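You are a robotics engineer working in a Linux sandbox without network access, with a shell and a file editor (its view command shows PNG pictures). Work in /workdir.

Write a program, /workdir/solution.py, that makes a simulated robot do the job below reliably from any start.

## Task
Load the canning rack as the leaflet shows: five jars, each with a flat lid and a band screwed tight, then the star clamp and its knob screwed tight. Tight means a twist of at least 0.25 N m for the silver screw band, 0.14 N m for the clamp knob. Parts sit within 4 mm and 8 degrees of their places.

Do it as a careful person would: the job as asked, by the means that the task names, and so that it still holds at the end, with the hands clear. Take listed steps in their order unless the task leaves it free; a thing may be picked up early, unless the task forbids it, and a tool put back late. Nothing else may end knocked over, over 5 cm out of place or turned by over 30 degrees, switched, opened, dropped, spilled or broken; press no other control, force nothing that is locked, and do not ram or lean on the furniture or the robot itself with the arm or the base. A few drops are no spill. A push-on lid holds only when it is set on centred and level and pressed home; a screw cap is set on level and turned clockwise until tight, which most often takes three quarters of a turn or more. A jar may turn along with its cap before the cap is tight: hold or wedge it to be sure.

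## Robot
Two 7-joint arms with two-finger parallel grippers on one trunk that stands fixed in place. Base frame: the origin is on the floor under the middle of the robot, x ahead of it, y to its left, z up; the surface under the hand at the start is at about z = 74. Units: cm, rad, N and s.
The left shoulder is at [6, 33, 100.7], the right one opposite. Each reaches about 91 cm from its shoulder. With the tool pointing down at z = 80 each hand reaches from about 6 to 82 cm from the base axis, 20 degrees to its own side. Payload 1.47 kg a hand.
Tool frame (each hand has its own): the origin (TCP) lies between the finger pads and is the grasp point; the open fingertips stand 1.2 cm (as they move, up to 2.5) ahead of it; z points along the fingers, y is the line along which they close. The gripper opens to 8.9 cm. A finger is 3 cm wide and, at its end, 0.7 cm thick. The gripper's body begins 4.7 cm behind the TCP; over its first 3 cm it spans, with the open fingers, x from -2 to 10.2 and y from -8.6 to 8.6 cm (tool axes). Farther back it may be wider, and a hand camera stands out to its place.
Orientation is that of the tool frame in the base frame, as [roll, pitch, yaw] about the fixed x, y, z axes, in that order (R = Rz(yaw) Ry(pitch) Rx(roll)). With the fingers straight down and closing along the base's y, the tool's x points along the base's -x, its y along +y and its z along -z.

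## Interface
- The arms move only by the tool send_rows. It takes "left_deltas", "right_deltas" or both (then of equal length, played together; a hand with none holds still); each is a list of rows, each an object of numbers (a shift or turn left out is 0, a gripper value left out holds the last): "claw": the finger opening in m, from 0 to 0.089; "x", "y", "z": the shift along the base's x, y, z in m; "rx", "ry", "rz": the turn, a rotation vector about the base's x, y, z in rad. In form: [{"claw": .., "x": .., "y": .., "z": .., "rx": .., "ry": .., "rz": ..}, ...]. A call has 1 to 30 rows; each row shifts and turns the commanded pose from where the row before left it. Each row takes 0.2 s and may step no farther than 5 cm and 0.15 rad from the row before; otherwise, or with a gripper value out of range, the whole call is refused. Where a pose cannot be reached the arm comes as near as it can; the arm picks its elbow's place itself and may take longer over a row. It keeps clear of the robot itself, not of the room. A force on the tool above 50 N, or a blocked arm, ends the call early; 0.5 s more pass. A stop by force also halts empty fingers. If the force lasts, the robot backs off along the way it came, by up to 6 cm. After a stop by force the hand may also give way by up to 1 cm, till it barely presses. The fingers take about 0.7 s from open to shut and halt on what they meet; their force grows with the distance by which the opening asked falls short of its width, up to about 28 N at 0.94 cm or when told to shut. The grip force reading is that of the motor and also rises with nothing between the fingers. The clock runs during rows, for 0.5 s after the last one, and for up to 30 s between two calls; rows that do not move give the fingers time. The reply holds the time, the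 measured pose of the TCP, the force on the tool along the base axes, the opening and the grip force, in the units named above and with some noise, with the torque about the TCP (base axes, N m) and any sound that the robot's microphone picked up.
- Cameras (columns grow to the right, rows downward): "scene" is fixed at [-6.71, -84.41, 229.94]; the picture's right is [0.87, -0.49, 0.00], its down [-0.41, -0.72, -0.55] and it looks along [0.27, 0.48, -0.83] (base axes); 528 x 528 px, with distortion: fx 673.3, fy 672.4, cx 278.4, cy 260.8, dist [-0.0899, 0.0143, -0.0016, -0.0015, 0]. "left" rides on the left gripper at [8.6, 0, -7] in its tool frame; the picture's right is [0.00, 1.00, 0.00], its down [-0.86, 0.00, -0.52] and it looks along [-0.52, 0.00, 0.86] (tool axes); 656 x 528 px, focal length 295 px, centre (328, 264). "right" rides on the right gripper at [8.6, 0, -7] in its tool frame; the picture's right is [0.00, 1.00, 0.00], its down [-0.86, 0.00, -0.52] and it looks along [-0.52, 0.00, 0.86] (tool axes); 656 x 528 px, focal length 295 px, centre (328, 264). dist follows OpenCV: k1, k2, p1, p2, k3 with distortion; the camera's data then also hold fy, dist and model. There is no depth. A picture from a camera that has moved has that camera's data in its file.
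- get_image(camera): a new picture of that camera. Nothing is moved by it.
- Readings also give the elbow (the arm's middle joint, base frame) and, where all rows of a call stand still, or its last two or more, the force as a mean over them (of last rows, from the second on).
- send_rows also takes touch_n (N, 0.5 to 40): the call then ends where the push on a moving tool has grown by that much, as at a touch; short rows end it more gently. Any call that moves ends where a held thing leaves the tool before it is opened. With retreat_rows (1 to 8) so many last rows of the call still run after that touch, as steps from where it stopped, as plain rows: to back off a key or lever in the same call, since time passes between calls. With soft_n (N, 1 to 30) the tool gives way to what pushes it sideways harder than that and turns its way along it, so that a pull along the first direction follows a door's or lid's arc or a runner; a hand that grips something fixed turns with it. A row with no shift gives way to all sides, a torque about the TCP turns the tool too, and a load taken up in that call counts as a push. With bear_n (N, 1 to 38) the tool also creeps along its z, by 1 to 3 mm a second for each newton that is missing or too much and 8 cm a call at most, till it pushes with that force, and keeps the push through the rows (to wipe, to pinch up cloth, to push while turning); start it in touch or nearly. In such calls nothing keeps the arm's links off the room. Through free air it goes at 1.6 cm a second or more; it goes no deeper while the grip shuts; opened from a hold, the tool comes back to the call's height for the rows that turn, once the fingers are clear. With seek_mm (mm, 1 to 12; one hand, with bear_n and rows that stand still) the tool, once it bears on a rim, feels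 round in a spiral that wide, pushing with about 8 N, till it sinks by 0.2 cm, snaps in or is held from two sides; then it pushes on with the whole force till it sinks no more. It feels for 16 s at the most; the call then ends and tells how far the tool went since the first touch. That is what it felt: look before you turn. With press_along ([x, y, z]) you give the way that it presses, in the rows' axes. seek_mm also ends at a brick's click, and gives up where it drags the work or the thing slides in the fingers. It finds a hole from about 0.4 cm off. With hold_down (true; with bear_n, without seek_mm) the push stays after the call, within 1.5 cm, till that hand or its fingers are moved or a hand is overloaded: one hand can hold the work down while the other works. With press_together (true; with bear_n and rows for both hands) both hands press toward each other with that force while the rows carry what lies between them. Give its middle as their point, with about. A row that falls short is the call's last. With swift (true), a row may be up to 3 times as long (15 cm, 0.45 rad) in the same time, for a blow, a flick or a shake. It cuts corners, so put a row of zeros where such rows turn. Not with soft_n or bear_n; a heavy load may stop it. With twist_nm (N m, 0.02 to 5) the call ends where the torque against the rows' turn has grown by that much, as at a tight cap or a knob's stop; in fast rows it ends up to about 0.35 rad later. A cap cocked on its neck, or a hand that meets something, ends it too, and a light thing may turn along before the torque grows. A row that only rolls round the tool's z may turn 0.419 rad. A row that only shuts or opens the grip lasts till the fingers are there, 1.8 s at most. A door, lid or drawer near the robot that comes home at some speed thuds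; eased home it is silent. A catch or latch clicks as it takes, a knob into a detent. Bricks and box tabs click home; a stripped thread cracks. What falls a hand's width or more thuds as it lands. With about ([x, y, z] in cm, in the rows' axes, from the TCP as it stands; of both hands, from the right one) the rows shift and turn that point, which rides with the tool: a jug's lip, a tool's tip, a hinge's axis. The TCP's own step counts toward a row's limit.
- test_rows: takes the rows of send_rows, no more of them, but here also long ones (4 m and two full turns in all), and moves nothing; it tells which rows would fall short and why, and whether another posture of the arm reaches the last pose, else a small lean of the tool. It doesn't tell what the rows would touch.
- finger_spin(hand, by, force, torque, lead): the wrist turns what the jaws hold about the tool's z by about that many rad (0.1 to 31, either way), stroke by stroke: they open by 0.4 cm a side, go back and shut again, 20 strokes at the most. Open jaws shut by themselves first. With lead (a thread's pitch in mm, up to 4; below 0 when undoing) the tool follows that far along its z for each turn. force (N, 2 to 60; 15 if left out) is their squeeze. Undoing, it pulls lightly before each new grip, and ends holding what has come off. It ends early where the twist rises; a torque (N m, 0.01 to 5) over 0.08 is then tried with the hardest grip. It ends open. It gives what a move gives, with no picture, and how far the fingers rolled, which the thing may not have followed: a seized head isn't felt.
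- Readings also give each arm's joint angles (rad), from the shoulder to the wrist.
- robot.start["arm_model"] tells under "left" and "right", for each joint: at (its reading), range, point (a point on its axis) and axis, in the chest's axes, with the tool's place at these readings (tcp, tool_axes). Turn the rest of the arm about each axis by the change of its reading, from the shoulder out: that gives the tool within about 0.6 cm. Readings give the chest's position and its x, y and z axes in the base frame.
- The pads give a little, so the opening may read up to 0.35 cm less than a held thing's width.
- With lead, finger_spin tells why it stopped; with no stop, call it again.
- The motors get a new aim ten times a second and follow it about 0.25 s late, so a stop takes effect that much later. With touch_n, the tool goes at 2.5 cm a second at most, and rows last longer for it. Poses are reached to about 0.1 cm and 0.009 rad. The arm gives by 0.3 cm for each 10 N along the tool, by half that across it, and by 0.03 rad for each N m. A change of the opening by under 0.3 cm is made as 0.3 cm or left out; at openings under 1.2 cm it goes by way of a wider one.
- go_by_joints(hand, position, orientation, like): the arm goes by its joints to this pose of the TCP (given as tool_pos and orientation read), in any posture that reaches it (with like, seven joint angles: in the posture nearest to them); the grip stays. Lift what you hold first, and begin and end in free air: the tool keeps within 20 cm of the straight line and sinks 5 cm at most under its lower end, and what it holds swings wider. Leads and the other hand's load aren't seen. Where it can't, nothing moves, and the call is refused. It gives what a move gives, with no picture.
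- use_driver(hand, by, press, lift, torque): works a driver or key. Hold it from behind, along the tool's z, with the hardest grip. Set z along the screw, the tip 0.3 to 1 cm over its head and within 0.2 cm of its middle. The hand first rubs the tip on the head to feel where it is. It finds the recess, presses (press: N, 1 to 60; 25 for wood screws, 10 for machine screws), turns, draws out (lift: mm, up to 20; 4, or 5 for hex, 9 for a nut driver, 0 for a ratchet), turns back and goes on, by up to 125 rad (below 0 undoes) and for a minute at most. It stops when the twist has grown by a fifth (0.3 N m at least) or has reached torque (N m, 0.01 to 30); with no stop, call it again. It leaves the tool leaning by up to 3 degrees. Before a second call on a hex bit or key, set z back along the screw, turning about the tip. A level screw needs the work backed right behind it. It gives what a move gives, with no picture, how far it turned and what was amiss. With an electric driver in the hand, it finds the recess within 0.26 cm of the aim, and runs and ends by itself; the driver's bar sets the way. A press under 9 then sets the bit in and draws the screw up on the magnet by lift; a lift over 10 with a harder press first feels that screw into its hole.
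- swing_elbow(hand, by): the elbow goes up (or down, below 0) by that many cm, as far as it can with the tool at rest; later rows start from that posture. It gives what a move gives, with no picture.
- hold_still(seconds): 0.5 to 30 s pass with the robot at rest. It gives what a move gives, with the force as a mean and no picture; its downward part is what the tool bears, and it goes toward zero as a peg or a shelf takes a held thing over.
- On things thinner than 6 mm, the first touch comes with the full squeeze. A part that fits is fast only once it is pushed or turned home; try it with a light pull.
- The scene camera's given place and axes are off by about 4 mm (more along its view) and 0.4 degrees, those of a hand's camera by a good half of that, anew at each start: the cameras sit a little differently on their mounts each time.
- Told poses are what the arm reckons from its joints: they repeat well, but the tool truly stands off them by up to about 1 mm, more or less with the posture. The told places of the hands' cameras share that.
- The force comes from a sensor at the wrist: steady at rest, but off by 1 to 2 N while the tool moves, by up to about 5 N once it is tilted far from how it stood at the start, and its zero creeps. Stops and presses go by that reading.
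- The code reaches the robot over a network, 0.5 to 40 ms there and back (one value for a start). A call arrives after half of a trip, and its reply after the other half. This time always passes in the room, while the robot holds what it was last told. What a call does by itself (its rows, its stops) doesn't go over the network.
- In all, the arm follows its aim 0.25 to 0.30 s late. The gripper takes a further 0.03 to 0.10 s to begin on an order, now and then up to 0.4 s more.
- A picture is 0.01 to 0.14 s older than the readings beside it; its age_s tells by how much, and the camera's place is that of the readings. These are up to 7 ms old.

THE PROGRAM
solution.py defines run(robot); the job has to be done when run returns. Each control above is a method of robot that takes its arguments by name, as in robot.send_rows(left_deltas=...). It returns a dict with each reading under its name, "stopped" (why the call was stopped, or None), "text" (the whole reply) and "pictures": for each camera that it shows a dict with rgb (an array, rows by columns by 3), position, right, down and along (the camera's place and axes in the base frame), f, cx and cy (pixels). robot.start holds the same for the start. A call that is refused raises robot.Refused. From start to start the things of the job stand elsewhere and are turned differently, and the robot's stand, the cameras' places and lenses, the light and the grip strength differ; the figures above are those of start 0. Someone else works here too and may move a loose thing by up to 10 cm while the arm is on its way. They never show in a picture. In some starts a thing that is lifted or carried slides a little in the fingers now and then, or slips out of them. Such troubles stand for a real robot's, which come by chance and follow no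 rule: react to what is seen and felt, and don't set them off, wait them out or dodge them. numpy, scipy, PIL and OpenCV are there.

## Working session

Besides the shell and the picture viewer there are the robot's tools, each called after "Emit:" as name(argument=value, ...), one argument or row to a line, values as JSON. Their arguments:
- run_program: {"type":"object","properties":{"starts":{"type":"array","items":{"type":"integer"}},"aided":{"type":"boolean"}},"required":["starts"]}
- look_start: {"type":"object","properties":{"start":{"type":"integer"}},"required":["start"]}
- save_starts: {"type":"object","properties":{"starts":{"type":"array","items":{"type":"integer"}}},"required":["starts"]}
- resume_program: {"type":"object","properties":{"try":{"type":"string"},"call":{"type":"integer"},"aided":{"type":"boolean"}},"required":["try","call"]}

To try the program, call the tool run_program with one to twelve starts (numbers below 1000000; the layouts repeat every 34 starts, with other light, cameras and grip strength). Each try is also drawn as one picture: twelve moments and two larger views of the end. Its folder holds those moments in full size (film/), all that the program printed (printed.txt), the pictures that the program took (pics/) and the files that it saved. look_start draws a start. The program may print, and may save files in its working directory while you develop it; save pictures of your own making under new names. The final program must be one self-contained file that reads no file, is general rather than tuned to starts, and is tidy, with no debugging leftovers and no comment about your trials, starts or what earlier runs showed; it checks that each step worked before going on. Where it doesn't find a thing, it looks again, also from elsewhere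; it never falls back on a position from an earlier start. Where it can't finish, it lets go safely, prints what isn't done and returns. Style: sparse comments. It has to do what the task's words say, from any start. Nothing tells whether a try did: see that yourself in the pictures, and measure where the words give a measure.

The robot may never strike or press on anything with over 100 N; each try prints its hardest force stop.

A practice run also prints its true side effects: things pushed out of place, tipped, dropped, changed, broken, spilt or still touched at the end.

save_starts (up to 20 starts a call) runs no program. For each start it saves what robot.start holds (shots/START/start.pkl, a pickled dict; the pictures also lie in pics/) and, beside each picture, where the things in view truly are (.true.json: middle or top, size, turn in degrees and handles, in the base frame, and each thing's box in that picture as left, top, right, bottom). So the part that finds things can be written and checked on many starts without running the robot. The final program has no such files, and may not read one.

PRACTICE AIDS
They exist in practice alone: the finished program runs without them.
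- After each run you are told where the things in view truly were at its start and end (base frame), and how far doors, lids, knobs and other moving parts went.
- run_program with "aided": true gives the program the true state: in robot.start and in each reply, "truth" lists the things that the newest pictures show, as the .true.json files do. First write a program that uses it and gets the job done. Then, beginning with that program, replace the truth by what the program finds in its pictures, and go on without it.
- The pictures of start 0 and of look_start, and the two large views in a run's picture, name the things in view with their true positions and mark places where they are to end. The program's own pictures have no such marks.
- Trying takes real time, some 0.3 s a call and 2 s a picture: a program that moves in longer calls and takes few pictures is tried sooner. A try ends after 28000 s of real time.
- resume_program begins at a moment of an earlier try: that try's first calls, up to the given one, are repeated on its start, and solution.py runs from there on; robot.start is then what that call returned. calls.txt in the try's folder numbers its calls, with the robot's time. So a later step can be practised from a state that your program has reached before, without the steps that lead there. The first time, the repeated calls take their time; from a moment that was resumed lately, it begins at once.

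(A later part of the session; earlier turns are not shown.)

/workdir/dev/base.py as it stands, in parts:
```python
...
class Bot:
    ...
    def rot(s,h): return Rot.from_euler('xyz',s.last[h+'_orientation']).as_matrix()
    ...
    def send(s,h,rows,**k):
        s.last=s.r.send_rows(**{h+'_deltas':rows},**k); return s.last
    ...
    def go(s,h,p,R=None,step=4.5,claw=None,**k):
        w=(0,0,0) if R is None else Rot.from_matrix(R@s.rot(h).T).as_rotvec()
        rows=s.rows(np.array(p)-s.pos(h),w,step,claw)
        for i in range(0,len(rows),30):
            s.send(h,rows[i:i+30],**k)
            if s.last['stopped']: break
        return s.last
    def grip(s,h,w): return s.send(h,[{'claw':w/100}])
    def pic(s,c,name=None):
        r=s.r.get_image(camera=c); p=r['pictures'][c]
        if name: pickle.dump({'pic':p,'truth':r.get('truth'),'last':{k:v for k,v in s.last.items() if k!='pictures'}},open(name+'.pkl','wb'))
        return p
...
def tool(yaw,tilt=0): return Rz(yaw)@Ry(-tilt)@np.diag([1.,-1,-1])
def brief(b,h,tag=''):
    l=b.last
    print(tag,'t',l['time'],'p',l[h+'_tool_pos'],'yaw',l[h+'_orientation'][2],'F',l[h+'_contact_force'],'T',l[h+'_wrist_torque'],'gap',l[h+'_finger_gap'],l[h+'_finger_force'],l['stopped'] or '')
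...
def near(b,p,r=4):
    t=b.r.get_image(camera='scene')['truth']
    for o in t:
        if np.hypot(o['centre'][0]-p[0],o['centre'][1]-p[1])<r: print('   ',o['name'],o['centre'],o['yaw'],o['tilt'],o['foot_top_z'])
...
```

Emit:
resume_program(
  try="runs/008_start0",
  call=72,
  aided=true,
)

```text
start 0: the program ran to its end; ended at 114 s after 15 calls; force stops 0; side effects: cr band2 is still touched; picture: runs/010_start0/film.png
truly, at the start (base frame, cm): round canning rack middle [52.4, 8.0, 79.6], turned -91.0 degrees; open strawberry jam jar middle [44.1, 34.3, 77.6], turned -109.0 degrees; flat gold lid middle [60.3, -11.8, 76.0], turned -83.0 degrees; open strawberry jam jar middle [35.1, 16.6, 77.6], turned 43.0 degrees; flat gold lid middle [61.3, -19.9, 76.0], turned -83.0 degrees; open strawberry jam jar middle [33.3, 40.4, 77.6], turned -31.0 degrees; flat gold lid middle [62.3, -28.1, 76.0], turned -83.0 degrees; open strawberry jam jar middle [44.0, 45.1, 77.6], turned 13.0 degrees; flat gold lid middle [53.0, -16.8, 76.0], turned -83.0 degrees; open strawberry jam jar middle [47.8, 57.0, 77.6], turned 97.0 degrees; flat gold lid middle [54.0, -24.9, 76.0], turned -83.0 degrees; blue star clamp middle [70.9, 37.2, 77.0], turned -63.0 degrees; silver screw band middle [32.9, 7.7, 74.7], turned 11.0 degrees; silver screw band middle [33.8, -1.5, 74.7], turned 65.0 degrees; silver screw band middle [42.8, -24.4, 74.7], turned 98.0 degrees; silver screw band middle [42.1, -38.0, 74.7], turned -27.0 degrees
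truly, at the end (base frame, cm): round canning rack middle [52.4, 8.0, 79.6], turned -91.0 degrees; open strawberry jam jar middle [46.5, 12.7, 78.3], turned -153.0 degrees; flat gold lid middle [60.3, -11.8, 76.0], turned -83.0 degrees; open strawberry jam jar middle [35.1, 16.6, 77.6], turned 43.0 degrees; flat gold lid middle [61.3, -19.9, 76.0], turned -83.0 degrees; open strawberry jam jar middle [33.3, 40.4, 77.6], turned -31.0 degrees; flat gold lid middle [62.3, -28.1, 76.0], turned -83.0 degrees; open strawberry jam jar middle [44.0, 45.1, 77.6], turned 13.0 degrees; flat gold lid middle [46.5, 12.7, 81.8], turned -53.0 degrees; open strawberry jam jar middle [47.8, 57.0, 77.6], turned 97.0 degrees; flat gold lid middle [54.0, -24.9, 76.0], turned -83.0 degrees; blue star clamp middle [70.9, 37.2, 77.0], turned -63.0 degrees; silver screw band middle [32.9, 7.7, 74.7], turned 11.0 degrees; silver screw band middle [33.8, -1.5, 74.7], turned 65.0 degrees; silver screw band middle [46.5, 12.7, 81.5], turned -134.0 degrees; silver screw band middle [42.1, -38.0, 74.7], turned -27.0 degrees
regrip t 94.5 p [46.47, 12.63, 83.69] yaw 1.499 F [0.4, -0.9, 2.4] T [0.07, 0.08, 0.01] gap 5.56 27.8 
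push t 95.9 p [46.48, 12.64, 83.69] yaw 1.499 F [-0.1, -1.3, 4.1] T [0.06, 0.14, 0.02] gap 5.56 27.9 
push t 97.2 p [46.48, 12.64, 83.69] yaw 1.499 F [-0.8, -1.8, 5.8] T [0.01, 0.16, 0.03] gap 5.56 28.5 
push t 98.6 p [46.49, 12.65, 83.69] yaw 1.499 F [-1.7, -2.6, 7.4] T [0.0, 0.15, 0.01] gap 5.56 28.2 
push t 99.9 p [46.49, 12.66, 83.69] yaw 1.499 F [-2.3, -3.5, 9.1] T [-0.01, 0.19, 0.0] gap 5.56 27.6 
push t 101.3 p [46.49, 12.66, 83.68] yaw 1.499 F [-3.1, -4.2, 10.7] T [-0.03, 0.14, -0.01] gap 5.56 27.5 
push t 102.6 p [46.48, 12.65, 83.68] yaw 1.499 F [-1.9, -2.8, 11.2] T [-0.01, 0.17, -0.01] gap 5.56 27.8 
push t 104.0 p [46.49, 12.67, 83.65] yaw 1.499 F [-4.0, -5.2, 13.5] T [-0.05, 0.12, 0.0] gap 5.56 27.5 
push t 105.3 p [46.48, 12.67, 83.65] yaw 1.499 F [-2.9, -3.7, 13.0] T [-0.03, 0.13, 0.0] gap 5.56 27.9 
push t 106.6 p [46.48, 12.67, 83.64] yaw 1.499 F [-3.3, -4.3, 14.4] T [-0.02, 0.16, 0.0] gap 5.56 28.2 
 t 110.2 p [46.48, 12.67, 83.64] yaw 1.499 F [-3.4, -3.9, 14.5] T [-0.05, 0.13, 0.01] gap 5.56 27.6 
 t 113.7 p [46.49, 12.67, 83.64] yaw 1.499 F [-3.3, -4.0, 14.4] T [-0.04, 0.15, 0.01] gap 5.56 27.6 
    open strawberry jam jar [46.5, 12.7, 78.3] -153.0 0 [74.7, 81.9]
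    flat gold lid [46.5, 12.7, 81.8] -53.0 0 [81.6, 82.1]
    silver screw band [46.5, 12.7, 81.5] -134.0 0 [80.8, 82.3]
```

```bash
cd /workdir; cat >> dev/base.py <<'E'
def tr(b,p,r=3):
    return ' '.join('%s:%s/%d/%d'%(o['name'].split()[-1],o['centre'],o['yaw'],o['tilt']) for o in b.last.get('truth',[]) if np.hypot(o['centre'][0]-p[0],o['centre'][1]-p[1])<r)
def yaws(b,p,r=3):
    return [int(o['yaw']) for o in b.last.get('truth',[]) if np.hypot(o['centre'][0]-p[0],o['centre'][1]-p[1])<r]
def mini(b,h,tag=''):
    l=b.last
    print(tag,'z',l[h+'_tool_pos'][2],'yaw',l[h+'_orientation'][2],'F',l[h+'_contact_force'],'Tz',l[h+'_wrist_torque'][2],'g',l[h+'_finger_gap'],(l['stopped'] or '')[:70])
E
cat > dev/e4.py <<'E'
def run(robot):
    b=Bot(robot); R='right'; H=[46.45,12.6]
    b.grip(R,6.5); b.go(R,[*H,83.5]); b.grip(R,0); brief(b,R,'regrip')
    def fix(n):
        F=np.array(b.last[R+'_contact_force'])
        return {'x':F[0]*0.00015,'y':F[1]*0.00015,'z':-(n-F[2])*0.0005}
    for i in range(3):
        b.send(R,[fix(12)]+[{}]*2); mini(b,R,'push')
    b.send(R,[{'rz':-0.05}]*10); mini(b,R,yaws(b,H))
    for i in range(14):
        b.send(R,[fix(12),{'rz':-0.03},{'rz':-0.03}]); mini(b,R,yaws(b,H))
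    for i in range(8):
        b.send(R,[fix(14+i*1.5),{'rz':-0.03},{'rz':-0.03}]); mini(b,R,yaws(b,H))
    near(b,H)
E
cat dev/base.py dev/e4.py > solution.py
```

```text
(no output)
```

Emit:
resume_program(
  try="runs/008_start0",
  call=72,
  aided=true,
)

```text
start 0: the program ran to its end; ended at 126 s after 30 calls; force stops 0; side effects: cr jar0 is still touched; cr band2 is still touched; picture: runs/011_start0/film.png
truly, at the start (base frame, cm): round canning rack middle [52.4, 8.0, 79.6], turned -91.0 degrees; open strawberry jam jar middle [44.1, 34.3, 77.6], turned -109.0 degrees; flat gold lid middle [60.3, -11.8, 76.0], turned -83.0 degrees; open strawberry jam jar middle [35.1, 16.6, 77.6], turned 43.0 degrees; flat gold lid middle [61.3, -19.9, 76.0], turned -83.0 degrees; open strawberry jam jar middle [33.3, 40.4, 77.6], turned -31.0 degrees; flat gold lid middle [62.3, -28.1, 76.0], turned -83.0 degrees; open strawberry jam jar middle [44.0, 45.1, 77.6], turned 13.0 degrees; flat gold lid middle [53.0, -16.8, 76.0], turned -83.0 degrees; open strawberry jam jar middle [47.8, 57.0, 77.6], turned 97.0 degrees; flat gold lid middle [54.0, -24.9, 76.0], turned -83.0 degrees; blue star clamp middle [70.9, 37.2, 77.0], turned -63.0 degrees; silver screw band middle [32.9, 7.7, 74.7], turned 11.0 degrees; silver screw band middle [33.8, -1.5, 74.7], turned 65.0 degrees; silver screw band middle [42.8, -24.4, 74.7], turned 98.0 degrees; silver screw band middle [42.1, -38.0, 74.7], turned -27.0 degrees
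truly, at the end (base frame, cm): round canning rack middle [52.4, 8.0, 79.6], turned -91.0 degrees; open strawberry jam jar middle [46.5, 12.6, 78.3], turned 176.0 degrees; flat gold lid middle [60.3, -11.8, 76.0], turned -83.0 degrees; open strawberry jam jar middle [35.1, 16.6, 77.6], turned 43.0 degrees; flat gold lid middle [61.3, -19.9, 76.0], turned -83.0 degrees; open strawberry jam jar middle [33.3, 40.4, 77.6], turned -31.0 degrees; flat gold lid middle [62.3, -28.1, 76.0], turned -83.0 degrees; open strawberry jam jar middle [44.0, 45.1, 77.6], turned 13.0 degrees; flat gold lid middle [46.5, 12.6, 81.8], turned -85.0 degrees; open strawberry jam jar middle [47.8, 57.0, 77.6], turned 97.0 degrees; flat gold lid middle [54.0, -24.9, 76.0], turned -83.0 degrees; blue star clamp middle [70.9, 37.2, 77.0], turned -63.0 degrees; silver screw band middle [32.9, 7.7, 74.7], turned 11.0 degrees; silver screw band middle [33.8, -1.5, 74.7], turned 65.0 degrees; silver screw band middle [46.5, 12.6, 81.5], turned 140.0 degrees; silver screw band middle [42.1, -38.0, 74.7], turned -27.0 degrees
regrip t 94.5 p [46.48, 12.64, 83.48] yaw 1.499 F [0.3, -0.5, 0.0] T [0.06, 0.03, 0.0] gap 5.56 27.3 
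push z 83.49 yaw 1.499 F [-3.1, -4.0, 9.3] Tz 0.01 g 5.56 
push z 83.48 yaw 1.499 F [-2.7, -3.3, 10.2] Tz 0.0 g 5.56 
push z 83.47 yaw 1.5 F [-0.8, -2.1, 10.6] Tz 0.0 g 5.56 
[-153, -53, -162] z 83.41 yaw 1.002 F [-0.1, -1.2, 9.2] Tz 0.05 g 5.56 
[-153, -53, -166] z 83.41 yaw 0.944 F [-1.8, -2.8, 12.3] Tz 0.04 g 5.56 
[-153, -53, -169] z 83.4 yaw 0.883 F [-0.2, -0.5, 11.4] Tz 0.03 g 5.56 
[-153, -53, -173] z 83.37 yaw 0.819 F [-0.5, -1.0, 11.3] Tz 0.04 g 5.56 
[-153, -53, -176] z 83.35 yaw 0.759 F [-0.2, -0.9, 11.5] Tz 0.04 g 5.56 
[-153, -53, -179] z 83.34 yaw 0.702 F [-0.2, -0.8, 11.1] Tz 0.04 g 5.56 
[-153, -53, 177] z 83.31 yaw 0.641 F [-0.2, -0.6, 11.5] Tz 0.06 g 5.56 
[-153, -54, 174] z 83.27 yaw 0.581 F [-0.3, -0.4, 11.1] Tz 0.15 g 5.56 
[-154, -55, 172] z 83.17 yaw 0.522 F [-0.2, -0.7, 11.2] Tz 0.16 g 5.56 
[-156, -56, 171] z 83.07 yaw 0.464 F [1.2, 0.2, 8.6] Tz 0.14 g 5.56 
[-156, -56, 170] z 82.9 yaw 0.405 F [0.3, 0.0, 9.4] Tz 0.09 g 5.53 
[-156, -56, 170] z 82.75 yaw 0.339 F [0.2, 0.1, 8.9] Tz 0.05 g 5.49 
[-157, -58, 169] z 82.7 yaw 0.283 F [0.4, 0.0, 9.6] Tz 0.16 g 5.43 
[-160, -60, 166] z 82.68 yaw 0.225 F [-0.5, -1.1, 11.3] Tz 0.2 g 5.43 
[-162, -63, 163] z 82.61 yaw 0.168 F [-0.1, -0.6, 11.4] Tz 0.19 g 5.43 
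[-165, -65, 160] z 82.57 yaw 0.108 F [-0.8, -1.2, 13.5] Tz 0.23 g 5.43 
[-167, -68, 158] z 82.54 yaw 0.052 F [-1.8, -1.9, 15.0] Tz 0.36 g 5.43 
[-170, -71, 155] z 82.49 yaw -0.011 F [-0.7, -0.1, 14.4] Tz 0.28 g 5.43 
[-173, -74, 152] z 82.42 yaw -0.075 F [-0.2, -0.4, 15.9] Tz 0.31 g 5.43 
[-175, -76, 149] z 82.4 yaw -0.128 F [-0.4, -2.3, 18.7] Tz 0.29 g 5.43 
[-178, -79, 146] z 82.37 yaw -0.186 F [-1.0, -2.3, 20.2] Tz 0.4 g 5.43 
[180, -81, 144] z 82.34 yaw -0.244 F [-1.5, -3.9, 24.1] Tz 0.57 g 5.49 
[176, -85, 140] z 82.34 yaw -0.309 F [-1.2, -3.5, 24.0] Tz 0.44 g 5.49 
    open strawberry jam jar [46.5, 12.6, 78.3] 176.0 0 [74.7, 81.9]
    flat gold lid [46.5, 12.6, 81.8] -85.0 0 [81.6, 82.1]
    silver screw band [46.5, 12.6, 81.5] 140.0 0 [80.7, 82.2]
```

```bash
cd /workdir; cat > dev/e4.py <<'E'
def run(robot):
    b=Bot(robot); R='right'; H=[46.5,12.68]
    b.grip(R,6.5); b.go(R,[*H,86]); b.grip(R,4.2); b.go(R,[*H,84],step=0.3,touch_n=3); brief(b,R,'touch')
    def fix(n):
        F=np.array(b.last[R+'_contact_force'])
        return {'x':F[0]*0.00015,'y':F[1]*0.00015,'z':-(n-F[2])*0.0005}
    for i in range(3):
        b.send(R,[fix(20)]+[{}]*2); mini(b,R,'push')
    b.send(R,[{'rz':-0.05}]*14); mini(b,R,yaws(b,H))
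    for i in range(8):
        b.send(R,[fix(20),{'rz':-0.04},{'rz':-0.04}]); mini(b,R,yaws(b,H))
    for i in range(6):
        b.send(R,[fix(30),{'rz':-0.04},{'rz':-0.04}]); mini(b,R,yaws(b,H))
    b.pic(R,'press')
E
cat dev/base.py dev/e4.py > solution.py
```

```text
(no output)
```

Emit:
resume_program(
  try="runs/008_start0",
  call=72,
  aided=true,
)

```text
start 0: the program ran to its end; ended at 120 s after 23 calls; force stops 0; side effects: cr band2 is still touched; cr lid3 is still touched; picture: runs/012_start0/film.png
truly, at the start (base frame, cm): round canning rack middle [52.4, 8.0, 79.6], turned -91.0 degrees; open strawberry jam jar middle [44.1, 34.3, 77.6], turned -109.0 degrees; flat gold lid middle [60.3, -11.8, 76.0], turned -83.0 degrees; open strawberry jam jar middle [35.1, 16.6, 77.6], turned 43.0 degrees; flat gold lid middle [61.3, -19.9, 76.0], turned -83.0 degrees; open strawberry jam jar middle [33.3, 40.4, 77.6], turned -31.0 degrees; flat gold lid middle [62.3, -28.1, 76.0], turned -83.0 degrees; open strawberry jam jar middle [44.0, 45.1, 77.6], turned 13.0 degrees; flat gold lid middle [53.0, -16.8, 76.0], turned -83.0 degrees; open strawberry jam jar middle [47.8, 57.0, 77.6], turned 97.0 degrees; flat gold lid middle [54.0, -24.9, 76.0], turned -83.0 degrees; blue star clamp middle [70.9, 37.2, 77.0], turned -63.0 degrees; silver screw band middle [32.9, 7.7, 74.7], turned 11.0 degrees; silver screw band middle [33.8, -1.5, 74.7], turned 65.0 degrees; silver screw band middle [42.8, -24.4, 74.7], turned 98.0 degrees; silver screw band middle [42.1, -38.0, 74.7], turned -27.0 degrees
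truly, at the end (base frame, cm): round canning rack middle [52.4, 8.0, 79.6], turned -91.0 degrees; open strawberry jam jar middle [46.5, 12.7, 78.3], turned -157.0 degrees; flat gold lid middle [60.3, -11.8, 76.0], turned -83.0 degrees; open strawberry jam jar middle [35.1, 16.6, 77.6], turned 43.0 degrees; flat gold lid middle [61.3, -19.9, 76.0], turned -83.0 degrees; open strawberry jam jar middle [33.3, 40.4, 77.6], turned -31.0 degrees; flat gold lid middle [62.3, -28.1, 76.0], turned -83.0 degrees; open strawberry jam jar middle [44.0, 45.1, 77.6], turned 13.0 degrees; flat gold lid middle [46.5, 12.7, 81.8], turned -58.0 degrees; open strawberry jam jar middle [47.8, 57.0, 77.6], turned 97.0 degrees; flat gold lid middle [54.0, -24.9, 76.0], turned -83.0 degrees; blue star clamp middle [70.9, 37.2, 77.0], turned -63.0 degrees; silver screw band middle [32.9, 7.7, 74.7], turned 11.0 degrees; silver screw band middle [33.8, -1.5, 74.7], turned 65.0 degrees; silver screw band middle [46.5, 12.7, 81.5], turned 168.0 degrees; silver screw band middle [42.1, -38.0, 74.7], turned -27.0 degrees
touch t 96.0 p [46.56, 12.71, 84.65] yaw 1.499 F [0.1, -0.4, 0.6] T [0.03, 0.03, 0.0] gap 4.16 0.1 stopped in row 7 (right hand): the force on the tool changed by as much as was asked; the commanded pose now lies on the row's line, as far along as the tool got
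push z 84.59 yaw 1.499 F [-2.4, -3.9, 14.4] Tz 0.03 g 4.28 
push z 84.59 yaw 1.499 F [-2.9, -3.9, 17.0] Tz 0.03 g 4.28 
push z 84.51 yaw 1.501 F [-2.9, -1.9, 17.4] Tz 0.02 g 4.39 
[-153, -53, -174] z 84.55 yaw 0.799 F [-3.2, -4.8, 18.9] Tz 0.04 g 4.04 
[-153, -53, -178] z 84.55 yaw 0.723 F [-2.4, -4.0, 19.6] Tz 0.05 g 4.04 
[-153, -53, 177] z 84.55 yaw 0.639 F [-0.1, -2.2, 18.9] Tz 0.07 g 4.04 
[-153, -53, 174] z 84.54 yaw 0.562 F [-0.3, -1.7, 19.3] Tz 0.06 g 4.04 
[-153, -54, 173] z 84.56 yaw 0.487 F [3.3, -0.5, 17.7] Tz 0.16 g 4.04 
[-154, -54, 172] z 84.54 yaw 0.405 F [2.2, -2.0, 20.4] Tz 0.19 g 4.04 
[-154, -55, 171] z 84.49 yaw 0.33 F [2.2, -2.2, 20.0] Tz 0.18 g 4.08 
[-155, -55, 171] z 84.48 yaw 0.244 F [2.3, -3.4, 21.0] Tz 0.22 g 4.08 
[-155, -56, 170] z 84.47 yaw 0.162 F [0.8, -2.6, 19.6] Tz 0.2 g 4.08 
[-156, -57, 169] z 84.42 yaw 0.082 F [0.2, -3.6, 25.2] Tz 0.12 g 4.12 
[-156, -57, 169] z 84.03 yaw 0.002 F [0.3, -0.8, 23.3] Tz 0.03 g 4.45 
[-157, -57, 169] z 83.98 yaw -0.079 F [-0.8, -0.9, 26.2] Tz 0.06 g 4.28 
[-157, -57, 168] z 83.83 yaw -0.157 F [1.9, 1.6, 26.4] Tz 0.1 g 4.36 
[-157, -58, 168] z 83.26 yaw -0.236 F [0.8, 2.4, 22.2] Tz 0.12 g 4.76 
[-157, -58, 168] z 83.18 yaw -0.241 F [-2.3, -1.8, 7.1] Tz 0.01 g 4.6 stopped in row 2 (right hand): the held thing left the tool; the comma
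```

```bash
cd /workdir; cat > dev/e4.py <<'E'
def run(robot):
    b=Bot(robot); R='right'; H=np.array([46.5,12.68])
    def yaw(): return b.last[R+'_orientation'][2]
    def flats():
        for k in range(6):
            b.grip(R,0)
            if b.last[R+'_finger_gap']<5.47: return
            b.grip(R,6.3); b.go(R,[*H,83.55],tool(yaw()+0.1))
    def load(P,lat):
        for i in range(3):
            F=np.array(b.last[R+'_contact_force'])
            want=-(b.rot(R)[:,1]*lat[1]+b.rot(R)[:,0]*lat[0]); e=F-want; ez=P-F[2]
            b.send(R,[{'x':e[0]*0.00025-ez*0.00007,'y':e[1]*0.00025-ez*0.00009,'z':-ez*0.00055}]+[{}]*2)
    b.send(R,[{'rz':-0.1}]*10)
    for P,lat,rate in [(10,(0,0),.05),(13,(0,0),.05),(13,(0,0),.15),(10,(0,5),.05),(10,(0,-5),.05),(10,(0,9),.05),(10,(5,0),.05),(5,(0,9),.05)]:
        b.grip(R,6.3); 
        for o in b.last['truth']:
            if 'band' in o['name'] and o['centre'][2]>80: H=np.array(o['centre'][:2])
        b.go(R,[*H,83.55],tool(0.7)); flats(); load(P,lat); print(P,lat,rate); mini(b,R,yaws(b,H))
        for i in range(3):
            b.send(R,[{'rz':-rate}]*3); mini(b,R,yaws(b,H))
E
cat dev/base.py dev/e4.py > solution.py
```

```text
(no output)
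```

Emit:
resume_program(
  try="runs/008_start0",
  call=72,
  aided=true,
)

```text
start 0: the program ran to its end; ended at 263 s after 151 calls; force stops 0; side effects: cr band2 is still touched; picture: runs/013_start0/film.png
truly, at the start (base frame, cm): round canning rack middle [52.4, 8.0, 79.6], turned -91.0 degrees; open strawberry jam jar middle [44.1, 34.3, 77.6], turned -109.0 degrees; flat gold lid middle [60.3, -11.8, 76.0], turned -83.0 degrees; open strawberry jam jar middle [35.1, 16.6, 77.6], turned 43.0 degrees; flat gold lid middle [61.3, -19.9, 76.0], turned -83.0 degrees; open strawberry jam jar middle [33.3, 40.4, 77.6], turned -31.0 degrees; flat gold lid middle [62.3, -28.1, 76.0], turned -83.0 degrees; open strawberry jam jar middle [44.0, 45.1, 77.6], turned 13.0 degrees; flat gold lid middle [53.0, -16.8, 76.0], turned -83.0 degrees; open strawberry jam jar middle [47.8, 57.0, 77.6], turned 97.0 degrees; flat gold lid middle [54.0, -24.9, 76.0], turned -83.0 degrees; blue star clamp middle [70.9, 37.2, 77.0], turned -63.0 degrees; silver screw band middle [32.9, 7.7, 74.7], turned 11.0 degrees; silver screw band middle [33.8, -1.5, 74.7], turned 65.0 degrees; silver screw band middle [42.8, -24.4, 74.7], turned 98.0 degrees; silver screw band middle [42.1, -38.0, 74.7], turned -27.0 degrees
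truly, at the end (base frame, cm): round canning rack middle [52.4, 8.0, 79.6], turned -91.0 degrees; open strawberry jam jar middle [46.5, 12.7, 78.3], turned 28.0 degrees; flat gold lid middle [60.3, -11.8, 76.0], turned -83.0 degrees; open strawberry jam jar middle [35.1, 16.6, 77.6], turned 43.0 degrees; flat gold lid middle [61.3, -19.9, 76.0], turned -83.0 degrees; open strawberry jam jar middle [33.3, 40.4, 77.6], turned -31.0 degrees; flat gold lid middle [62.3, -28.1, 76.0], turned -83.0 degrees; open strawberry jam jar middle [44.0, 45.1, 77.6], turned 13.0 degrees; flat gold lid middle [46.5, 12.7, 81.8], turned 127.0 degrees; open strawberry jam jar middle [47.8, 57.0, 77.6], turned 97.0 degrees; flat gold lid middle [54.0, -24.9, 76.0], turned -83.0 degrees; blue star clamp middle [70.9, 37.2, 77.0], turned -63.0 degrees; silver screw band middle [32.9, 7.7, 74.7], turned 11.0 degrees; silver screw band middle [33.8, -1.5, 74.7], turned 65.0 degrees; silver screw band middle [46.5, 12.7, 81.5], turned -8.0 degrees; silver screw band middle [42.1, -38.0, 74.7], turned -27.0 degrees
10 (0, 0) 0.05
[-160, -61, 169] z 81.96 yaw 1.3 F [0.0, -0.3, 0.4] Tz 0.0 g 6.28 
[-160, -61, 169] z 82.01 yaw 1.148 F [-0.1, 0.0, 0.3] Tz 0.01 g 6.28 
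[-160, -61, 169] z 81.92 yaw 0.998 F [0.0, -0.5, 0.2] Tz 0.0 g 6.28 
[-160, -61, 169] z 81.94 yaw 0.85 F [-0.2, -0.2, 0.2] Tz 0.01 g 6.28 
13 (0, 0) 0.05
[-161, -61, 169] z 81.41 yaw 1.297 F [-0.2, -0.1, 0.3] Tz 0.01 g 6.28 
[-161, -61, 169] z 81.44 yaw 1.148 F [-0.1, 0.0, 0.2] Tz 0.01 g 6.28 
[-161, -61, 169] z 81.44 yaw 1.0 F [-0.1, -0.3, 0.3] Tz 0.0 g 6.28 
[-161, -61, 169] z 81.47 yaw 0.848 F [-0.1, -0.3, 0.3] Tz 0.01 g 6.28 
13 (0, 0) 0.15
[-162, -62, 168] z 83.5 yaw 1.101 F [-0.1, -1.2, 12.0] Tz 0.03 g 5.43 
[176, -84, 142] z 83.34 yaw 0.658 F [0.7, -1.0, 10.9] Tz 0.2 g 5.43 
[151, -109, 116] z 83.27 yaw 0.202 F [0.6, -2.4, 10.1] Tz 0.22 g 5.43 
[126, -134, 91] z 83.22 yaw -0.242 F [0.3, -2.4, 9.7] Tz 0.19 g 5.43 
10 (0, 5) 0.05
[126, -134, 91] z 83.48 yaw 1.1 F [-3.1, -0.8, 10.3] Tz 0.02 g 5.43 
[117, -143, 82] z 83.46 yaw 0.948 F [0.3, 0.4, 8.7] Tz 0.14 g 5.43 
[109, -152, 74] z 83.44 yaw 0.799 F [0.1, 0.3, 9.0] Tz 0.18 g 5.43 
[100, -160, 65] z 83.41 yaw 0.649 F [0.4, 1.6, 8.3] Tz 0.19 g 5.43 
10 (0, -5) 0.05
[100, -160, 65] z 82.95 yaw 0.693 F [1.7, -2.0, 9.4] Tz 0.02 g 5.43 
[92, -168, 57] z 82.96 yaw 0.553 F [-1.9, -3.1, 10.2] Tz 0.18 g 5.43 
[84, -177, 48] z 82.97 yaw 0.402 F [1.1, 0.9, 7.2] Tz 0.11 g 5.43 
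[75, 175, 40] z 82.94 yaw 0.253 F [1.8, -0.8, 7.1] Tz 0.07 g 5.43 
10 (0, 9) 0.05
[76, 175, 40] z 83.01 yaw 0.696 F [-2.9, 1.4, 10.8] Tz -0.03 g 5.43 
[68, 168, 33] z 83.0 yaw 0.562 F [-0.7, 2.2, 9.5] Tz 0.28 g 5.43 
[60, 159, 24] z 82.97 yaw 0.408 F [-2.7, 1.3, 10.9] Tz 0.18 g 5.43 
[51, 151, 16] z 82.97 yaw 0.26 F [-1.9, 3.0, 8.9] Tz 0.29 g 5.43 
10 (5, 0) 0.05
[55, 154, 19] z 83.6 yaw 0.785 F [-3.3, -3.4, 11.0] Tz 0.0 g 5.43 
[47, 147, 11] z 83.55 yaw 0.642 F [-2.8, -3.1, 9.5] Tz 0.25 g 5.43 
[40, 139, 4] z 83.5 yaw 0.494 F [-3.0, -3.9, 10.0] Tz 0.25 g 5.49 
[31, 130, -5] z 83.49 yaw 0.341 F [-1.2, -1.8, 8.2] Tz 0.17 g 5.49 
5 (0, 9) 0.05
[31, 130, -5] z 82.82 yaw 1.295 F [-1.3, 0.3, 1.0] Tz 0.01 g 6.32 
[28, 127, -8] z 82.74 yaw 1.141 F [-1.2, 0.0, 0.7] Tz 0.01 g 6.32 
[28, 127, -8] z 82.75 yaw 0.989 F [-1.3, 0.3, 0.5] Tz 0.02 g 6.32 
[28, 127, -8] z 82.76 yaw 0.841 F [-0.9, 0.3, 0.4] Tz 0.01 g 6.28
```

```bash
cd /workdir; cat >> dev/base.py <<'E'
def fk(model,q,chest=(0,0,100.7)):
    R=np.eye(3); t=np.zeros(3); P=[];A=[]
    for p,a,q0,qi in zip(model['point'],model['axis'],model['at'],q):
        p=R@np.array(p)+t; a=R@np.array(a); a/=np.linalg.norm(a); P.append(p);A.append(a)
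        S=Rot.from_rotvec(a*(qi-q0)).as_matrix(); R=S@R; t=S@(t-p)+p
    tcp=R@np.array(model['tcp'])+t
    J=np.array([[*np.cross(a,(tcp-p)/100),*a] for p,a in zip(P,A)]).T
    return tcp+chest,R@np.array(model['tool_axes']).T,J
E
cat > dev/t.py <<'E'
exec(open('dev/base.py').read())
d=pickle.load(open('shots/0/start.pkl','rb')); m=d['arm_model']['right']
l=pickle.load(open('runs/012_start0/press.pkl','rb'))['last']
p,R,J=fk(m,l['right_joint angles']); print(p,l['right_tool_pos'],l['right_joint angles'])
np.set_printoptions(precision=3,suppress=True)
for kp in [[1500,1500,1000,1000,1000,800,800],[1000]*7]:
    C=J@np.diag(1/np.array(kp))@J.T
    print(C[:3]*1000, C[3:,3:]); print(C@np.array([-3.5,-3.3,8.3,-0.1,0.08,0])*100)
print([l[k] for k in l if 'allow' in k], list(l))
E
python3 dev/t.py
cat > dev/e5.py <<'E'
def run(robot):
    b=Bot(robot)
    b.last=robot.send_rows(left_deltas=[{'claw':0}]*8,right_deltas=[{'claw':0}]*8)
    b.last=robot.hold_still(seconds=1)
    print(b.last['left_finger_force'],b.last['right_finger_force'],b.last['left_finger_gap'])
E
cat dev/base.py dev/e5.py > solution.py
```

```text
[47.05823343 12.76342859 83.23130585] [47.03, 12.72, 83.18] [1.306, 0.698, -0.595, 1.583, 0.45, 0.97, 0.813]
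[[ 0.433 -0.202  0.174  0.129 -0.64  -0.559]
 [-0.202  0.428  0.155  0.606 -0.128  0.597]
 [ 0.174  0.155  0.384  0.639 -0.531 -0.001]] [[ 0.002 -0.001 -0.   ]
 [-0.001  0.002 -0.   ]
 [-0.    -0.     0.003]]
[ 0.053  0.051  0.196  0.26  -0.152 -0.002]
[[ 0.493 -0.269  0.178  0.116 -0.6   -0.711]
 [-0.269  0.489  0.183  0.643 -0.115  0.734]
 [ 0.178  0.183  0.482  0.805 -0.562 -0.001]] [[ 0.002 -0.001 -0.   ]
 [-0.001  0.002 -0.   ]
 [-0.    -0.     0.003]]
[ 0.058  0.077  0.265  0.388 -0.197  0.006]
[[2.443, -4.538]] ['stopped', 'text', 'time', 'left_tool_pos', 'left_orientation', 'left_contact_force', 'left_wrist_torque', 'left_finger_gap', 'left_finger_force', 'left_joint angles', 'left_elbow', 'right_tool_pos', 'right_orientation', 'right_contact_force', 'right_wrist_torque', 'right_finger_gap', 'right_finger_force', 'right_joint angles', 'right_elbow', "right joints allow a turn about the tool's z of", 'chest position', 'chest axes', 'stopped in row 2 (right hand)', 'truth']
```

Emit:
run_program(
  starts=[101,102,103,104,105],
  aided=true,
)

```text
start 101: the program ran to its end; ended at 4 s after 2 calls; force stops 0; side effects: none; picture: runs/014_start101/film.png
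truly, at the start (base frame, cm): round canning rack middle [55.6, 5.2, 79.6], turned 173.0 degrees; open strawberry jam jar middle [45.1, 26.8, 77.6], turned 19.0 degrees; flat gold lid middle [74.4, -15.9, 76.0], turned -94.0 degrees; open strawberry jam jar middle [51.1, 55.4, 77.6], turned -22.0 degrees; flat gold lid middle [73.7, -24.1, 76.0], turned -94.0 degrees; open strawberry jam jar middle [47.4, 36.8, 77.6], turned -97.0 degrees; flat gold lid middle [73.1, -32.3, 76.0], turned -94.0 degrees; open strawberry jam jar middle [54.7, 26.8, 77.6], turned -76.0 degrees; flat gold lid middle [66.3, -19.4, 76.0], turned -94.0 degrees; open strawberry jam jar middle [55.9, 37.3, 77.6], turned -90.0 degrees; flat gold lid middle [65.6, -27.6, 76.0], turned -94.0 degrees; blue star clamp middle [69.5, 39.7, 77.0], turned -71.0 degrees; silver screw band middle [55.3, -13.5, 74.7], turned -126.0 degrees; silver screw band middle [46.3, -26.1, 74.7], turned 95.0 degrees; silver screw band middle [69.1, -42.4, 74.7], turned -5.0 degrees; silver screw band middle [45.5, -15.6, 74.7], turned 105.0 degrees
truly, at the end (base frame, cm): round canning rack middle [55.6, 5.2, 79.6], turned 173.0 degrees; open strawberry jam jar middle [45.1, 26.8, 77.6], turned 19.0 degrees; flat gold lid middle [74.4, -15.9, 76.0], turned -94.0 degrees; open strawberry jam jar middle [51.1, 55.4, 77.6], turned -22.0 degrees; flat gold lid middle [73.7, -24.1, 76.0], turned -94.0 degrees; open strawberry jam jar middle [47.4, 36.8, 77.6], turned -97.0 degrees; flat gold lid middle [73.1, -32.3, 76.0], turned -94.0 degrees; open strawberry jam jar middle [54.7, 26.8, 77.6], turned -76.0 degrees; flat gold lid middle [66.3, -19.4, 76.0], turned -94.0 degrees; open strawberry jam jar middle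 [55.9, 37.3, 77.6], turned -90.0 degrees; flat gold lid middle [65.6, -27.6, 76.0], turned -94.0 degrees; blue star clamp middle [69.5, 39.7, 77.0], turned -71.0 degrees; silver screw band middle [55.3, -13.5, 74.7], turned -126.0 degrees; silver screw band middle [46.3, -26.1, 74.7], turned 95.0 degrees; silver screw band middle [69.1, -42.4, 74.7], turned -5.0 degrees; silver screw band middle [45.5, -15.6, 74.7], turned 105.0 degrees
20.0 23.0 0.0

start 102: the program ran to its end; ended at 4 s after 2 calls; force stops 0; side effects: none; picture: runs/014_start102/film.png
truly, at the start (base frame, cm): round canning rack middle [52.4, 8.0, 79.6], turned -91.0 degrees; open strawberry jam jar middle [44.1, 34.3, 77.6], turned -109.0 degrees; flat gold lid middle [60.3, -11.8, 76.0], turned -83.0 degrees; open strawberry jam jar middle [35.1, 16.6, 77.6], turned 43.0 degrees; flat gold lid middle [61.3, -19.9, 76.0], turned -83.0 degrees; open strawberry jam jar middle [33.3, 40.4, 77.6], turned -31.0 degrees; flat gold lid middle [62.3, -28.1, 76.0], turned -83.0 degrees; open strawberry jam jar middle [44.0, 45.1, 77.6], turned 13.0 degrees; flat gold lid middle [53.0, -16.8, 76.0], turned -83.0 degrees; open strawberry jam jar middle [47.8, 57.0, 77.6], turned 97.0 degrees; flat gold lid middle [54.0, -24.9, 76.0], turned -83.0 degrees; blue star clamp middle [70.9, 37.2, 77.0], turned -63.0 degrees; silver screw band middle [32.9, 7.7, 74.7], turned 11.0 degrees; silver screw band middle [33.8, -1.5, 74.7], turned 65.0 degrees; silver screw band middle [42.8, -24.4, 74.7], turned 98.0 degrees; silver screw band middle [42.1, -38.0, 74.7], turned -27.0 degrees
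truly, at the end (base frame, cm): round canning rack middle [52.4, 8.0, 79.6], turned -91.0 degrees; open strawberry jam jar middle [44.1, 34.3, 77.6], turned -109.0 degrees; flat gold lid middle [60.3, -11.8, 76.0], turned -83.0 degrees; open strawberry jam jar middle [35.1, 16.6, 77.6], turned 43.0 degrees; flat gold lid middle [61.3, -19.9, 76.0], turned -83.0 degrees; open strawberry jam jar middle [33.3, 40.4, 77.6], turned -31.0 degrees; flat gold lid middle [62.3, -28.1, 76.0], turned -83.0 degrees; open strawberry jam jar middle [44.0, 45.1, 77.6], turned 13.0 degrees; flat gold lid middle [53.0, -16.8, 76.0], turned -83.0 degrees; open strawberry jam jar middle [47.8, 57.0, 77.6], turned 97.0 degrees; flat gold lid middle [54.0, -24.9, 76.0], turned -83.0 degrees; blue star clamp middle [70.9, 37.2, 77.0], turned -63.0 degrees; silver screw band middle [32.9, 7.7, 74.7], turned 11.0 degrees; silver screw band middle [33.8, -1.5, 74.7], turned 65.0 degrees; silver screw band middle [42.8, -24.4, 74.7], turned 98.0 degrees; silver screw band middle [42.1, -38.0, 74.7], turned -27.0 degrees
22.9 20.1 0.0

start 103: the program ran to its end; ended at 4 s after 2 calls; force stops 0; side effects: none; picture: runs/014_start103/film.png
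truly, at the start (base frame, cm): round canning rack middle [49.2, 10.1, 79.6], turned 90.0 degrees; open strawberry jam jar middle [37.7, 31.7, 77.6], turned 174.0 degrees; flat gold lid middle [64.4, -8.3, 76.0], turned -94.0 degrees; open strawberry jam jar middle [67.9, 15.8, 77.6], turned -95.0 degrees; flat gold lid middle [63.8, -16.5, 76.0], turned -94.0 degrees; open strawberry jam jar middle [40.4, 43.0, 77.6], turned 159.0 degrees; flat gold lid middle [63.3, -24.6, 76.0], turned -94.0 degrees; open strawberry jam jar middle [45.7, 31.3, 77.6], turned -87.0 degrees; flat gold lid middle [56.3, -11.8, 76.0], turned -94.0 degrees; open strawberry jam jar middle [43.8, 54.3, 77.6], turned -58.0 degrees; flat gold lid middle [55.8, -20.0, 76.0], turned -94.0 degrees; blue star clamp middle [61.8, 39.4, 77.0], turned -50.0 degrees; silver screw band middle [45.2, -26.8, 74.7], turned -153.0 degrees; silver screw band middle [43.0, -36.1, 74.7], turned 63.0 degrees; silver screw band middle [33.6, -25.3, 74.7], turned 109.0 degrees; silver screw band middle [38.8, -6.7, 74.7], turned -104.0 degrees
truly, at the end (base frame, cm): round canning rack middle [49.2, 10.1, 79.6], turned 90.0 degrees; open strawberry jam jar middle [37.7, 31.7, 77.6], turned 174.0 degrees; flat gold lid middle [64.4, -8.3, 76.0], turned -94.0 degrees; open strawberry jam jar middle [67.9, 15.8, 77.6], turned -95.0 degrees; flat gold lid middle [63.8, -16.5, 76.0], turned -94.0 degrees; open strawberry jam jar middle [40.4, 43.0, 77.6], turned 159.0 degrees; flat gold lid middle [63.3, -24.6, 76.0], turned -94.0 degrees; open strawberry jam jar middle [45.7, 31.3, 77.6], turned -87.0 degrees; flat gold lid middle [56.3, -11.8, 76.0], turned -94.0 degrees; open strawberry jam jar middle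 [43.8, 54.3, 77.6], turned -58.0 degrees; flat gold lid middle [55.8, -20.0, 76.0], turned -94.0 degrees; blue star clamp middle [61.8, 39.4, 77.0], turned -50.0 degrees; silver screw band middle [45.2, -26.8, 74.7], turned -153.0 degrees; silver screw band middle [43.0, -36.1, 74.7], turned 63.0 degrees; silver screw band middle [33.6, -25.3, 74.7], turned 109.0 degrees; silver screw band middle [38.8, -6.7, 74.7], turned -104.0 degrees
20.6 23.0 0.0

start 104: the program ran to its end; ended at 4 s after 2 calls; force stops 0; side effects: none; picture: runs/014_start104/film.png
truly, at the start (base frame, cm): round canning rack middle [58.1, 26.9, 79.6], turned 171.0 degrees; open strawberry jam jar middle [57.9, 66.0, 77.6], turned -94.0 degrees; flat gold lid middle [67.3, -0.3, 76.0], turned -90.0 degrees; open strawberry jam jar middle [40.3, 42.0, 77.6], turned -103.0 degrees; flat gold lid middle [67.3, -8.5, 76.0], turned -90.0 degrees; open strawberry jam jar middle [48.8, 62.2, 77.6], turned -36.0 degrees; flat gold lid middle [67.3, -16.7, 76.0], turned -90.0 degrees; open strawberry jam jar middle [40.0, 30.3, 77.6], turned 6.0 degrees; flat gold lid middle [59.5, -4.4, 76.0], turned -90.0 degrees; open strawberry jam jar middle [47.6, 53.0, 77.6], turned -92.0 degrees; flat gold lid middle [59.5, -12.6, 76.0], turned -90.0 degrees; blue star clamp middle [63.2, 52.0, 77.0], turned -68.0 degrees; silver screw band middle [41.2, 2.2, 74.7], turned 94.0 degrees; silver screw band middle [47.4, -8.5, 74.7], turned 130.0 degrees; silver screw band middle [37.4, -16.6, 74.7], turned 96.0 degrees; silver screw band middle [59.0, -30.6, 74.7], turned 117.0 degrees
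truly, at the end (base frame, cm): round canning rack middle [58.1, 26.9, 79.6], turned 171.0 degrees; open strawberry jam jar middle [57.9, 66.0, 77.6], turned -94.0 degrees; flat gold lid middle [67.3, -0.3, 76.0], turned -90.0 degrees; open strawberry jam jar middle [40.3, 42.0, 77.6], turned -103.0 degrees; flat gold lid middle [67.3, -8.5, 76.0], turned -90.0 degrees; open strawberry jam jar middle [48.8, 62.2, 77.6], turned -36.0 degrees; flat gold lid middle [67.3, -16.7, 76.0], turned -90.0 degrees; open strawberry jam jar middle [40.0, 30.3, 77.6], turned 6.0 degrees; flat gold lid middle [59.5, -4.4, 76.0], turned -90.0 degrees; open strawberry jam jar middle [47.6, 53.0, 77.6], turned -92.0 degrees; flat gold lid middle [59.5, -12.6, 76.0], turned -90.0 degrees; blue star clamp middle [63.2, 52.0, 77.0], turned -68.0 degrees; silver screw band middle [41.2, 2.2, 74.7], turned 94.0 degrees; silver screw band middle [47.4, -8.5, 74.7], turned 130.0 degrees; silver screw band middle [37.4, -16.6, 74.7], turned 96.0 degrees; silver screw band middle [59.0, -30.6, 74.7], turned 117.0 degrees
20.6 22.7 0.0

start 105: the program ran to its end; ended at 4 s after 2 calls; force stops 0; side effects: none; picture: runs/014_start105/film.png
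truly, at the start (base frame, cm): round canning rack middle [65.5, 10.0, 79.6], turned -90.0 degrees; open strawberry jam jar middle [48.3, 9.3, 77.6], turned -148.0 degrees; flat gold lid middle [72.9, -9.9, 76.0], turned -89.0 degrees; open strawberry jam jar middle [52.2, 38.5, 77.6], turned 148.0 degrees; flat gold lid middle [73.0, -18.1, 76.0], turned -89.0 degrees; open strawberry jam jar middle [53.2, 54.9, 77.6], turned -162.0 degrees; flat gold lid middle [73.1, -26.3, 76.0], turned -89.0 degrees; open strawberry jam jar middle [50.9, 27.1, 77.6], turned -112.0 degrees; flat gold lid middle [65.1, -14.1, 76.0], turned -89.0 degrees; open strawberry jam jar middle [60.9, 42.3, 77.6], turned -90.0 degrees; flat gold lid middle [65.2, -22.3, 76.0], turned -89.0 degrees; blue star clamp middle [76.5, 43.6, 77.0], turned -31.0 degrees; silver screw band middle [48.1, -7.8, 74.7], turned -8.0 degrees; silver screw band middle [54.9, -31.1, 74.7], turned 86.0 degrees; silver screw band middle [54.8, -16.9, 74.7], turned -98.0 degrees; silver screw band middle [83.1, 1.3, 74.7], turned -31.0 degrees
truly, at the end (base frame, cm): round canning rack middle [65.5, 10.0, 79.6], turned -90.0 degrees; open strawberry jam jar middle [48.3, 9.3, 77.6], turned -148.0 degrees; flat gold lid middle [72.9, -9.9, 76.0], turned -89.0 degrees; open strawberry jam jar middle [52.2, 38.5, 77.6], turned 148.0 degrees; flat gold lid middle [73.0, -18.1, 76.0], turned -89.0 degrees; open strawberry jam jar middle [53.2, 54.9, 77.6], turned -162.0 degrees; flat gold lid middle [73.1, -26.3, 76.0], turned -89.0 degrees; open strawberry jam jar middle [50.9, 27.1, 77.6], turned -112.0 degrees; flat gold lid middle [65.1, -14.1, 76.0], turned -89.0 degrees; open strawberry jam jar middle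 [60.9, 42.3, 77.6], turned -90.0 degrees; flat gold lid middle [65.2, -22.3, 76.0], turned -89.0 degrees; blue star clamp middle [76.5, 43.6, 77.0], turned -31.0 degrees; silver screw band middle [48.1, -7.8, 74.7], turned -8.0 degrees; silver screw band middle [54.9, -31.1, 74.7], turned 86.0 degrees; silver screw band middle [54.8, -16.9, 74.7], turned -98.0 degrees; silver screw band middle [83.1, 1.3, 74.7], turned -31.0 degrees
19.8 22.8 0.0
```

```bash
cd /workdir; cat >> dev/base.py <<'E'
def give(b,h):
    _,R,J=fk(b.r.start['arm_model'][h],b.last[h+'_joint angles'])
    C=J@np.diag(1/np.array([1500,1500,1000,1000,1000,800,800.]))@J.T
    C[:3,:3]+=R@np.diag([1.5e-4,1.5e-4,3e-4])@R.T
    C[3:,3:]+=np.eye(3)*0.03
    return C
def push(b,h,F,n=3,tol=0.8,gain=1.0):
    for i in range(n):
        e=np.array(F)-np.array(b.last[h+'_contact_force'])
        if np.abs(e).max()<tol: break
        d=-give(b,h)[:3,:3]@e*gain
        b.send(h,[dict(zip('xyz',map(float,d/2)))]*2+[{}]*2)
E
cat > dev/e4.py <<'E'
def run(robot):
    b=Bot(robot); R='right'; H=np.array([46.5,12.68])
    b.send(R,[{'rz':-0.1}]*10)
    b.grip(R,6.3); b.go(R,[*H,83.55]); b.go(R,[*H,83.55],tool(0.3)); b.go(R,[*H,83.55]); 
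    out=[]
    for k in range(16):
        b.send(R,[{'claw':0}]); out.append((b.last[R+'_orientation'][2],b.last[R+'_finger_gap'],b.last[R+'_finger_force'],yaws(b,H)[-1],b.last[R+'_tool_pos']))
        b.send(R,[{'claw':0.063}]*2+[{'rz':0.06}])
    for o in out: print(o)
E
cat dev/base.py dev/e4.py > solution.py
```

```text
(no output)
```

Emit:
resume_program(
  try="runs/008_start0",
  call=72,
  aided=true,
)

```text
start 0: the program ran to its end; ended at 143 s after 37 calls; force stops 0; side effects: none; picture: runs/015_start0/film.png
truly, at the start (base frame, cm): round canning rack middle [52.4, 8.0, 79.6], turned -91.0 degrees; open strawberry jam jar middle [44.1, 34.3, 77.6], turned -109.0 degrees; flat gold lid middle [60.3, -11.8, 76.0], turned -83.0 degrees; open strawberry jam jar middle [35.1, 16.6, 77.6], turned 43.0 degrees; flat gold lid middle [61.3, -19.9, 76.0], turned -83.0 degrees; open strawberry jam jar middle [33.3, 40.4, 77.6], turned -31.0 degrees; flat gold lid middle [62.3, -28.1, 76.0], turned -83.0 degrees; open strawberry jam jar middle [44.0, 45.1, 77.6], turned 13.0 degrees; flat gold lid middle [53.0, -16.8, 76.0], turned -83.0 degrees; open strawberry jam jar middle [47.8, 57.0, 77.6], turned 97.0 degrees; flat gold lid middle [54.0, -24.9, 76.0], turned -83.0 degrees; blue star clamp middle [70.9, 37.2, 77.0], turned -63.0 degrees; silver screw band middle [32.9, 7.7, 74.7], turned 11.0 degrees; silver screw band middle [33.8, -1.5, 74.7], turned 65.0 degrees; silver screw band middle [42.8, -24.4, 74.7], turned 98.0 degrees; silver screw band middle [42.1, -38.0, 74.7], turned -27.0 degrees
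truly, at the end (base frame, cm): round canning rack middle [52.4, 8.0, 79.6], turned -91.0 degrees; open strawberry jam jar middle [46.4, 12.6, 78.3], turned -160.0 degrees; flat gold lid middle [60.3, -11.8, 76.0], turned -83.0 degrees; open strawberry jam jar middle [35.1, 16.6, 77.6], turned 43.0 degrees; flat gold lid middle [61.3, -19.9, 76.0], turned -83.0 degrees; open strawberry jam jar middle [33.3, 40.4, 77.6], turned -31.0 degrees; flat gold lid middle [62.3, -28.1, 76.0], turned -83.0 degrees; open strawberry jam jar middle [44.0, 45.1, 77.6], turned 13.0 degrees; flat gold lid middle [46.4, 12.6, 81.8], turned -60.0 degrees; open strawberry jam jar middle [47.8, 57.0, 77.6], turned 97.0 degrees; flat gold lid middle [54.0, -24.9, 76.0], turned -83.0 degrees; blue star clamp middle [70.9, 37.2, 77.0], turned -63.0 degrees; silver screw band middle [32.9, 7.7, 74.7], turned 11.0 degrees; silver screw band middle [33.8, -1.5, 74.7], turned 65.0 degrees; silver screw band middle [46.4, 12.6, 81.5], turned 170.0 degrees; silver screw band middle [42.1, -38.0, 74.7], turned -27.0 degrees
(0.299, 5.49, 27.7, 169, [46.59, 12.61, 83.54])
(0.356, 5.53, 28.2, 169, [46.55, 12.57, 83.57])
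(0.417, 5.56, 27.8, 169, [46.55, 12.64, 83.61])
(0.478, 5.56, 27.1, 169, [46.53, 12.63, 83.6])
(0.536, 5.56, 28.1, 169, [46.53, 12.61, 83.54])
(0.601, 5.53, 28.0, 169, [46.54, 12.64, 83.61])
(0.656, 5.49, 28.6, 169, [46.56, 12.61, 83.58])
(0.717, 5.49, 27.9, 169, [46.52, 12.62, 83.62])
(0.782, 5.49, 28.2, 169, [46.53, 12.61, 83.57])
(0.843, 5.53, 27.8, 170, [46.5, 12.63, 83.59])
(0.901, 5.56, 28.0, 170, [46.5, 12.65, 83.61])
(0.958, 5.56, 27.7, 170, [46.48, 12.68, 83.55])
(1.016, 5.53, 27.5, 170, [46.53, 12.64, 83.55])
(1.079, 5.53, 27.8, 170, [46.54, 12.64, 83.56])
(1.138, 5.43, 27.7, 170, [46.54, 12.63, 83.57])
(1.199, 5.43, 28.0, 170, [46.45, 12.63, 83.58])
```

```bash
cd /workdir; cat > dev/e4.py <<'E'
def run(robot):
    b=Bot(robot); R='right'; H=np.array([46.45,12.6])
    for P,lat in [(13,(0,0)),(15,(0,0)),(12,(0,7)),(12,(0,-7)),(12,(6,0)),(12,(-6,0)),(8,(0,10))]:
        b.grip(R,6.3); b.send(R,[{}]*2)
        for o in b.last['truth']:
            if 'band' in o['name'] and o['centre'][2]>80: H=np.array(o['centre'][:2]); y=1.17+np.radians(o['yaw']-170)
        y=(y-0.8)%(np.pi/7)+0.8
        b.go(R,[*H,83.6],tool(y)); b.send(R,[{}]*2); b.go(R,[*H,83.6],tool(y)); b.grip(R,0)
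        print(P,lat); 
        push(b,R,[0,0,P*.8],n=1)
        for i in range(4):
            push(b,R,-(b.rot(R)[:,1]*lat[1]+b.rot(R)[:,0]*lat[0])+[0,0,P],n=3 if i==0 else 1)
            if i==0: mini(b,R,yaws(b,H))
            b.send(R,[{'rz':-0.06}]*2); mini(b,R,yaws(b,H))
        push(b,R,[0,0,0],n=2)
E
cat dev/base.py dev/e4.py > solution.py
```

```text
(no output)
```

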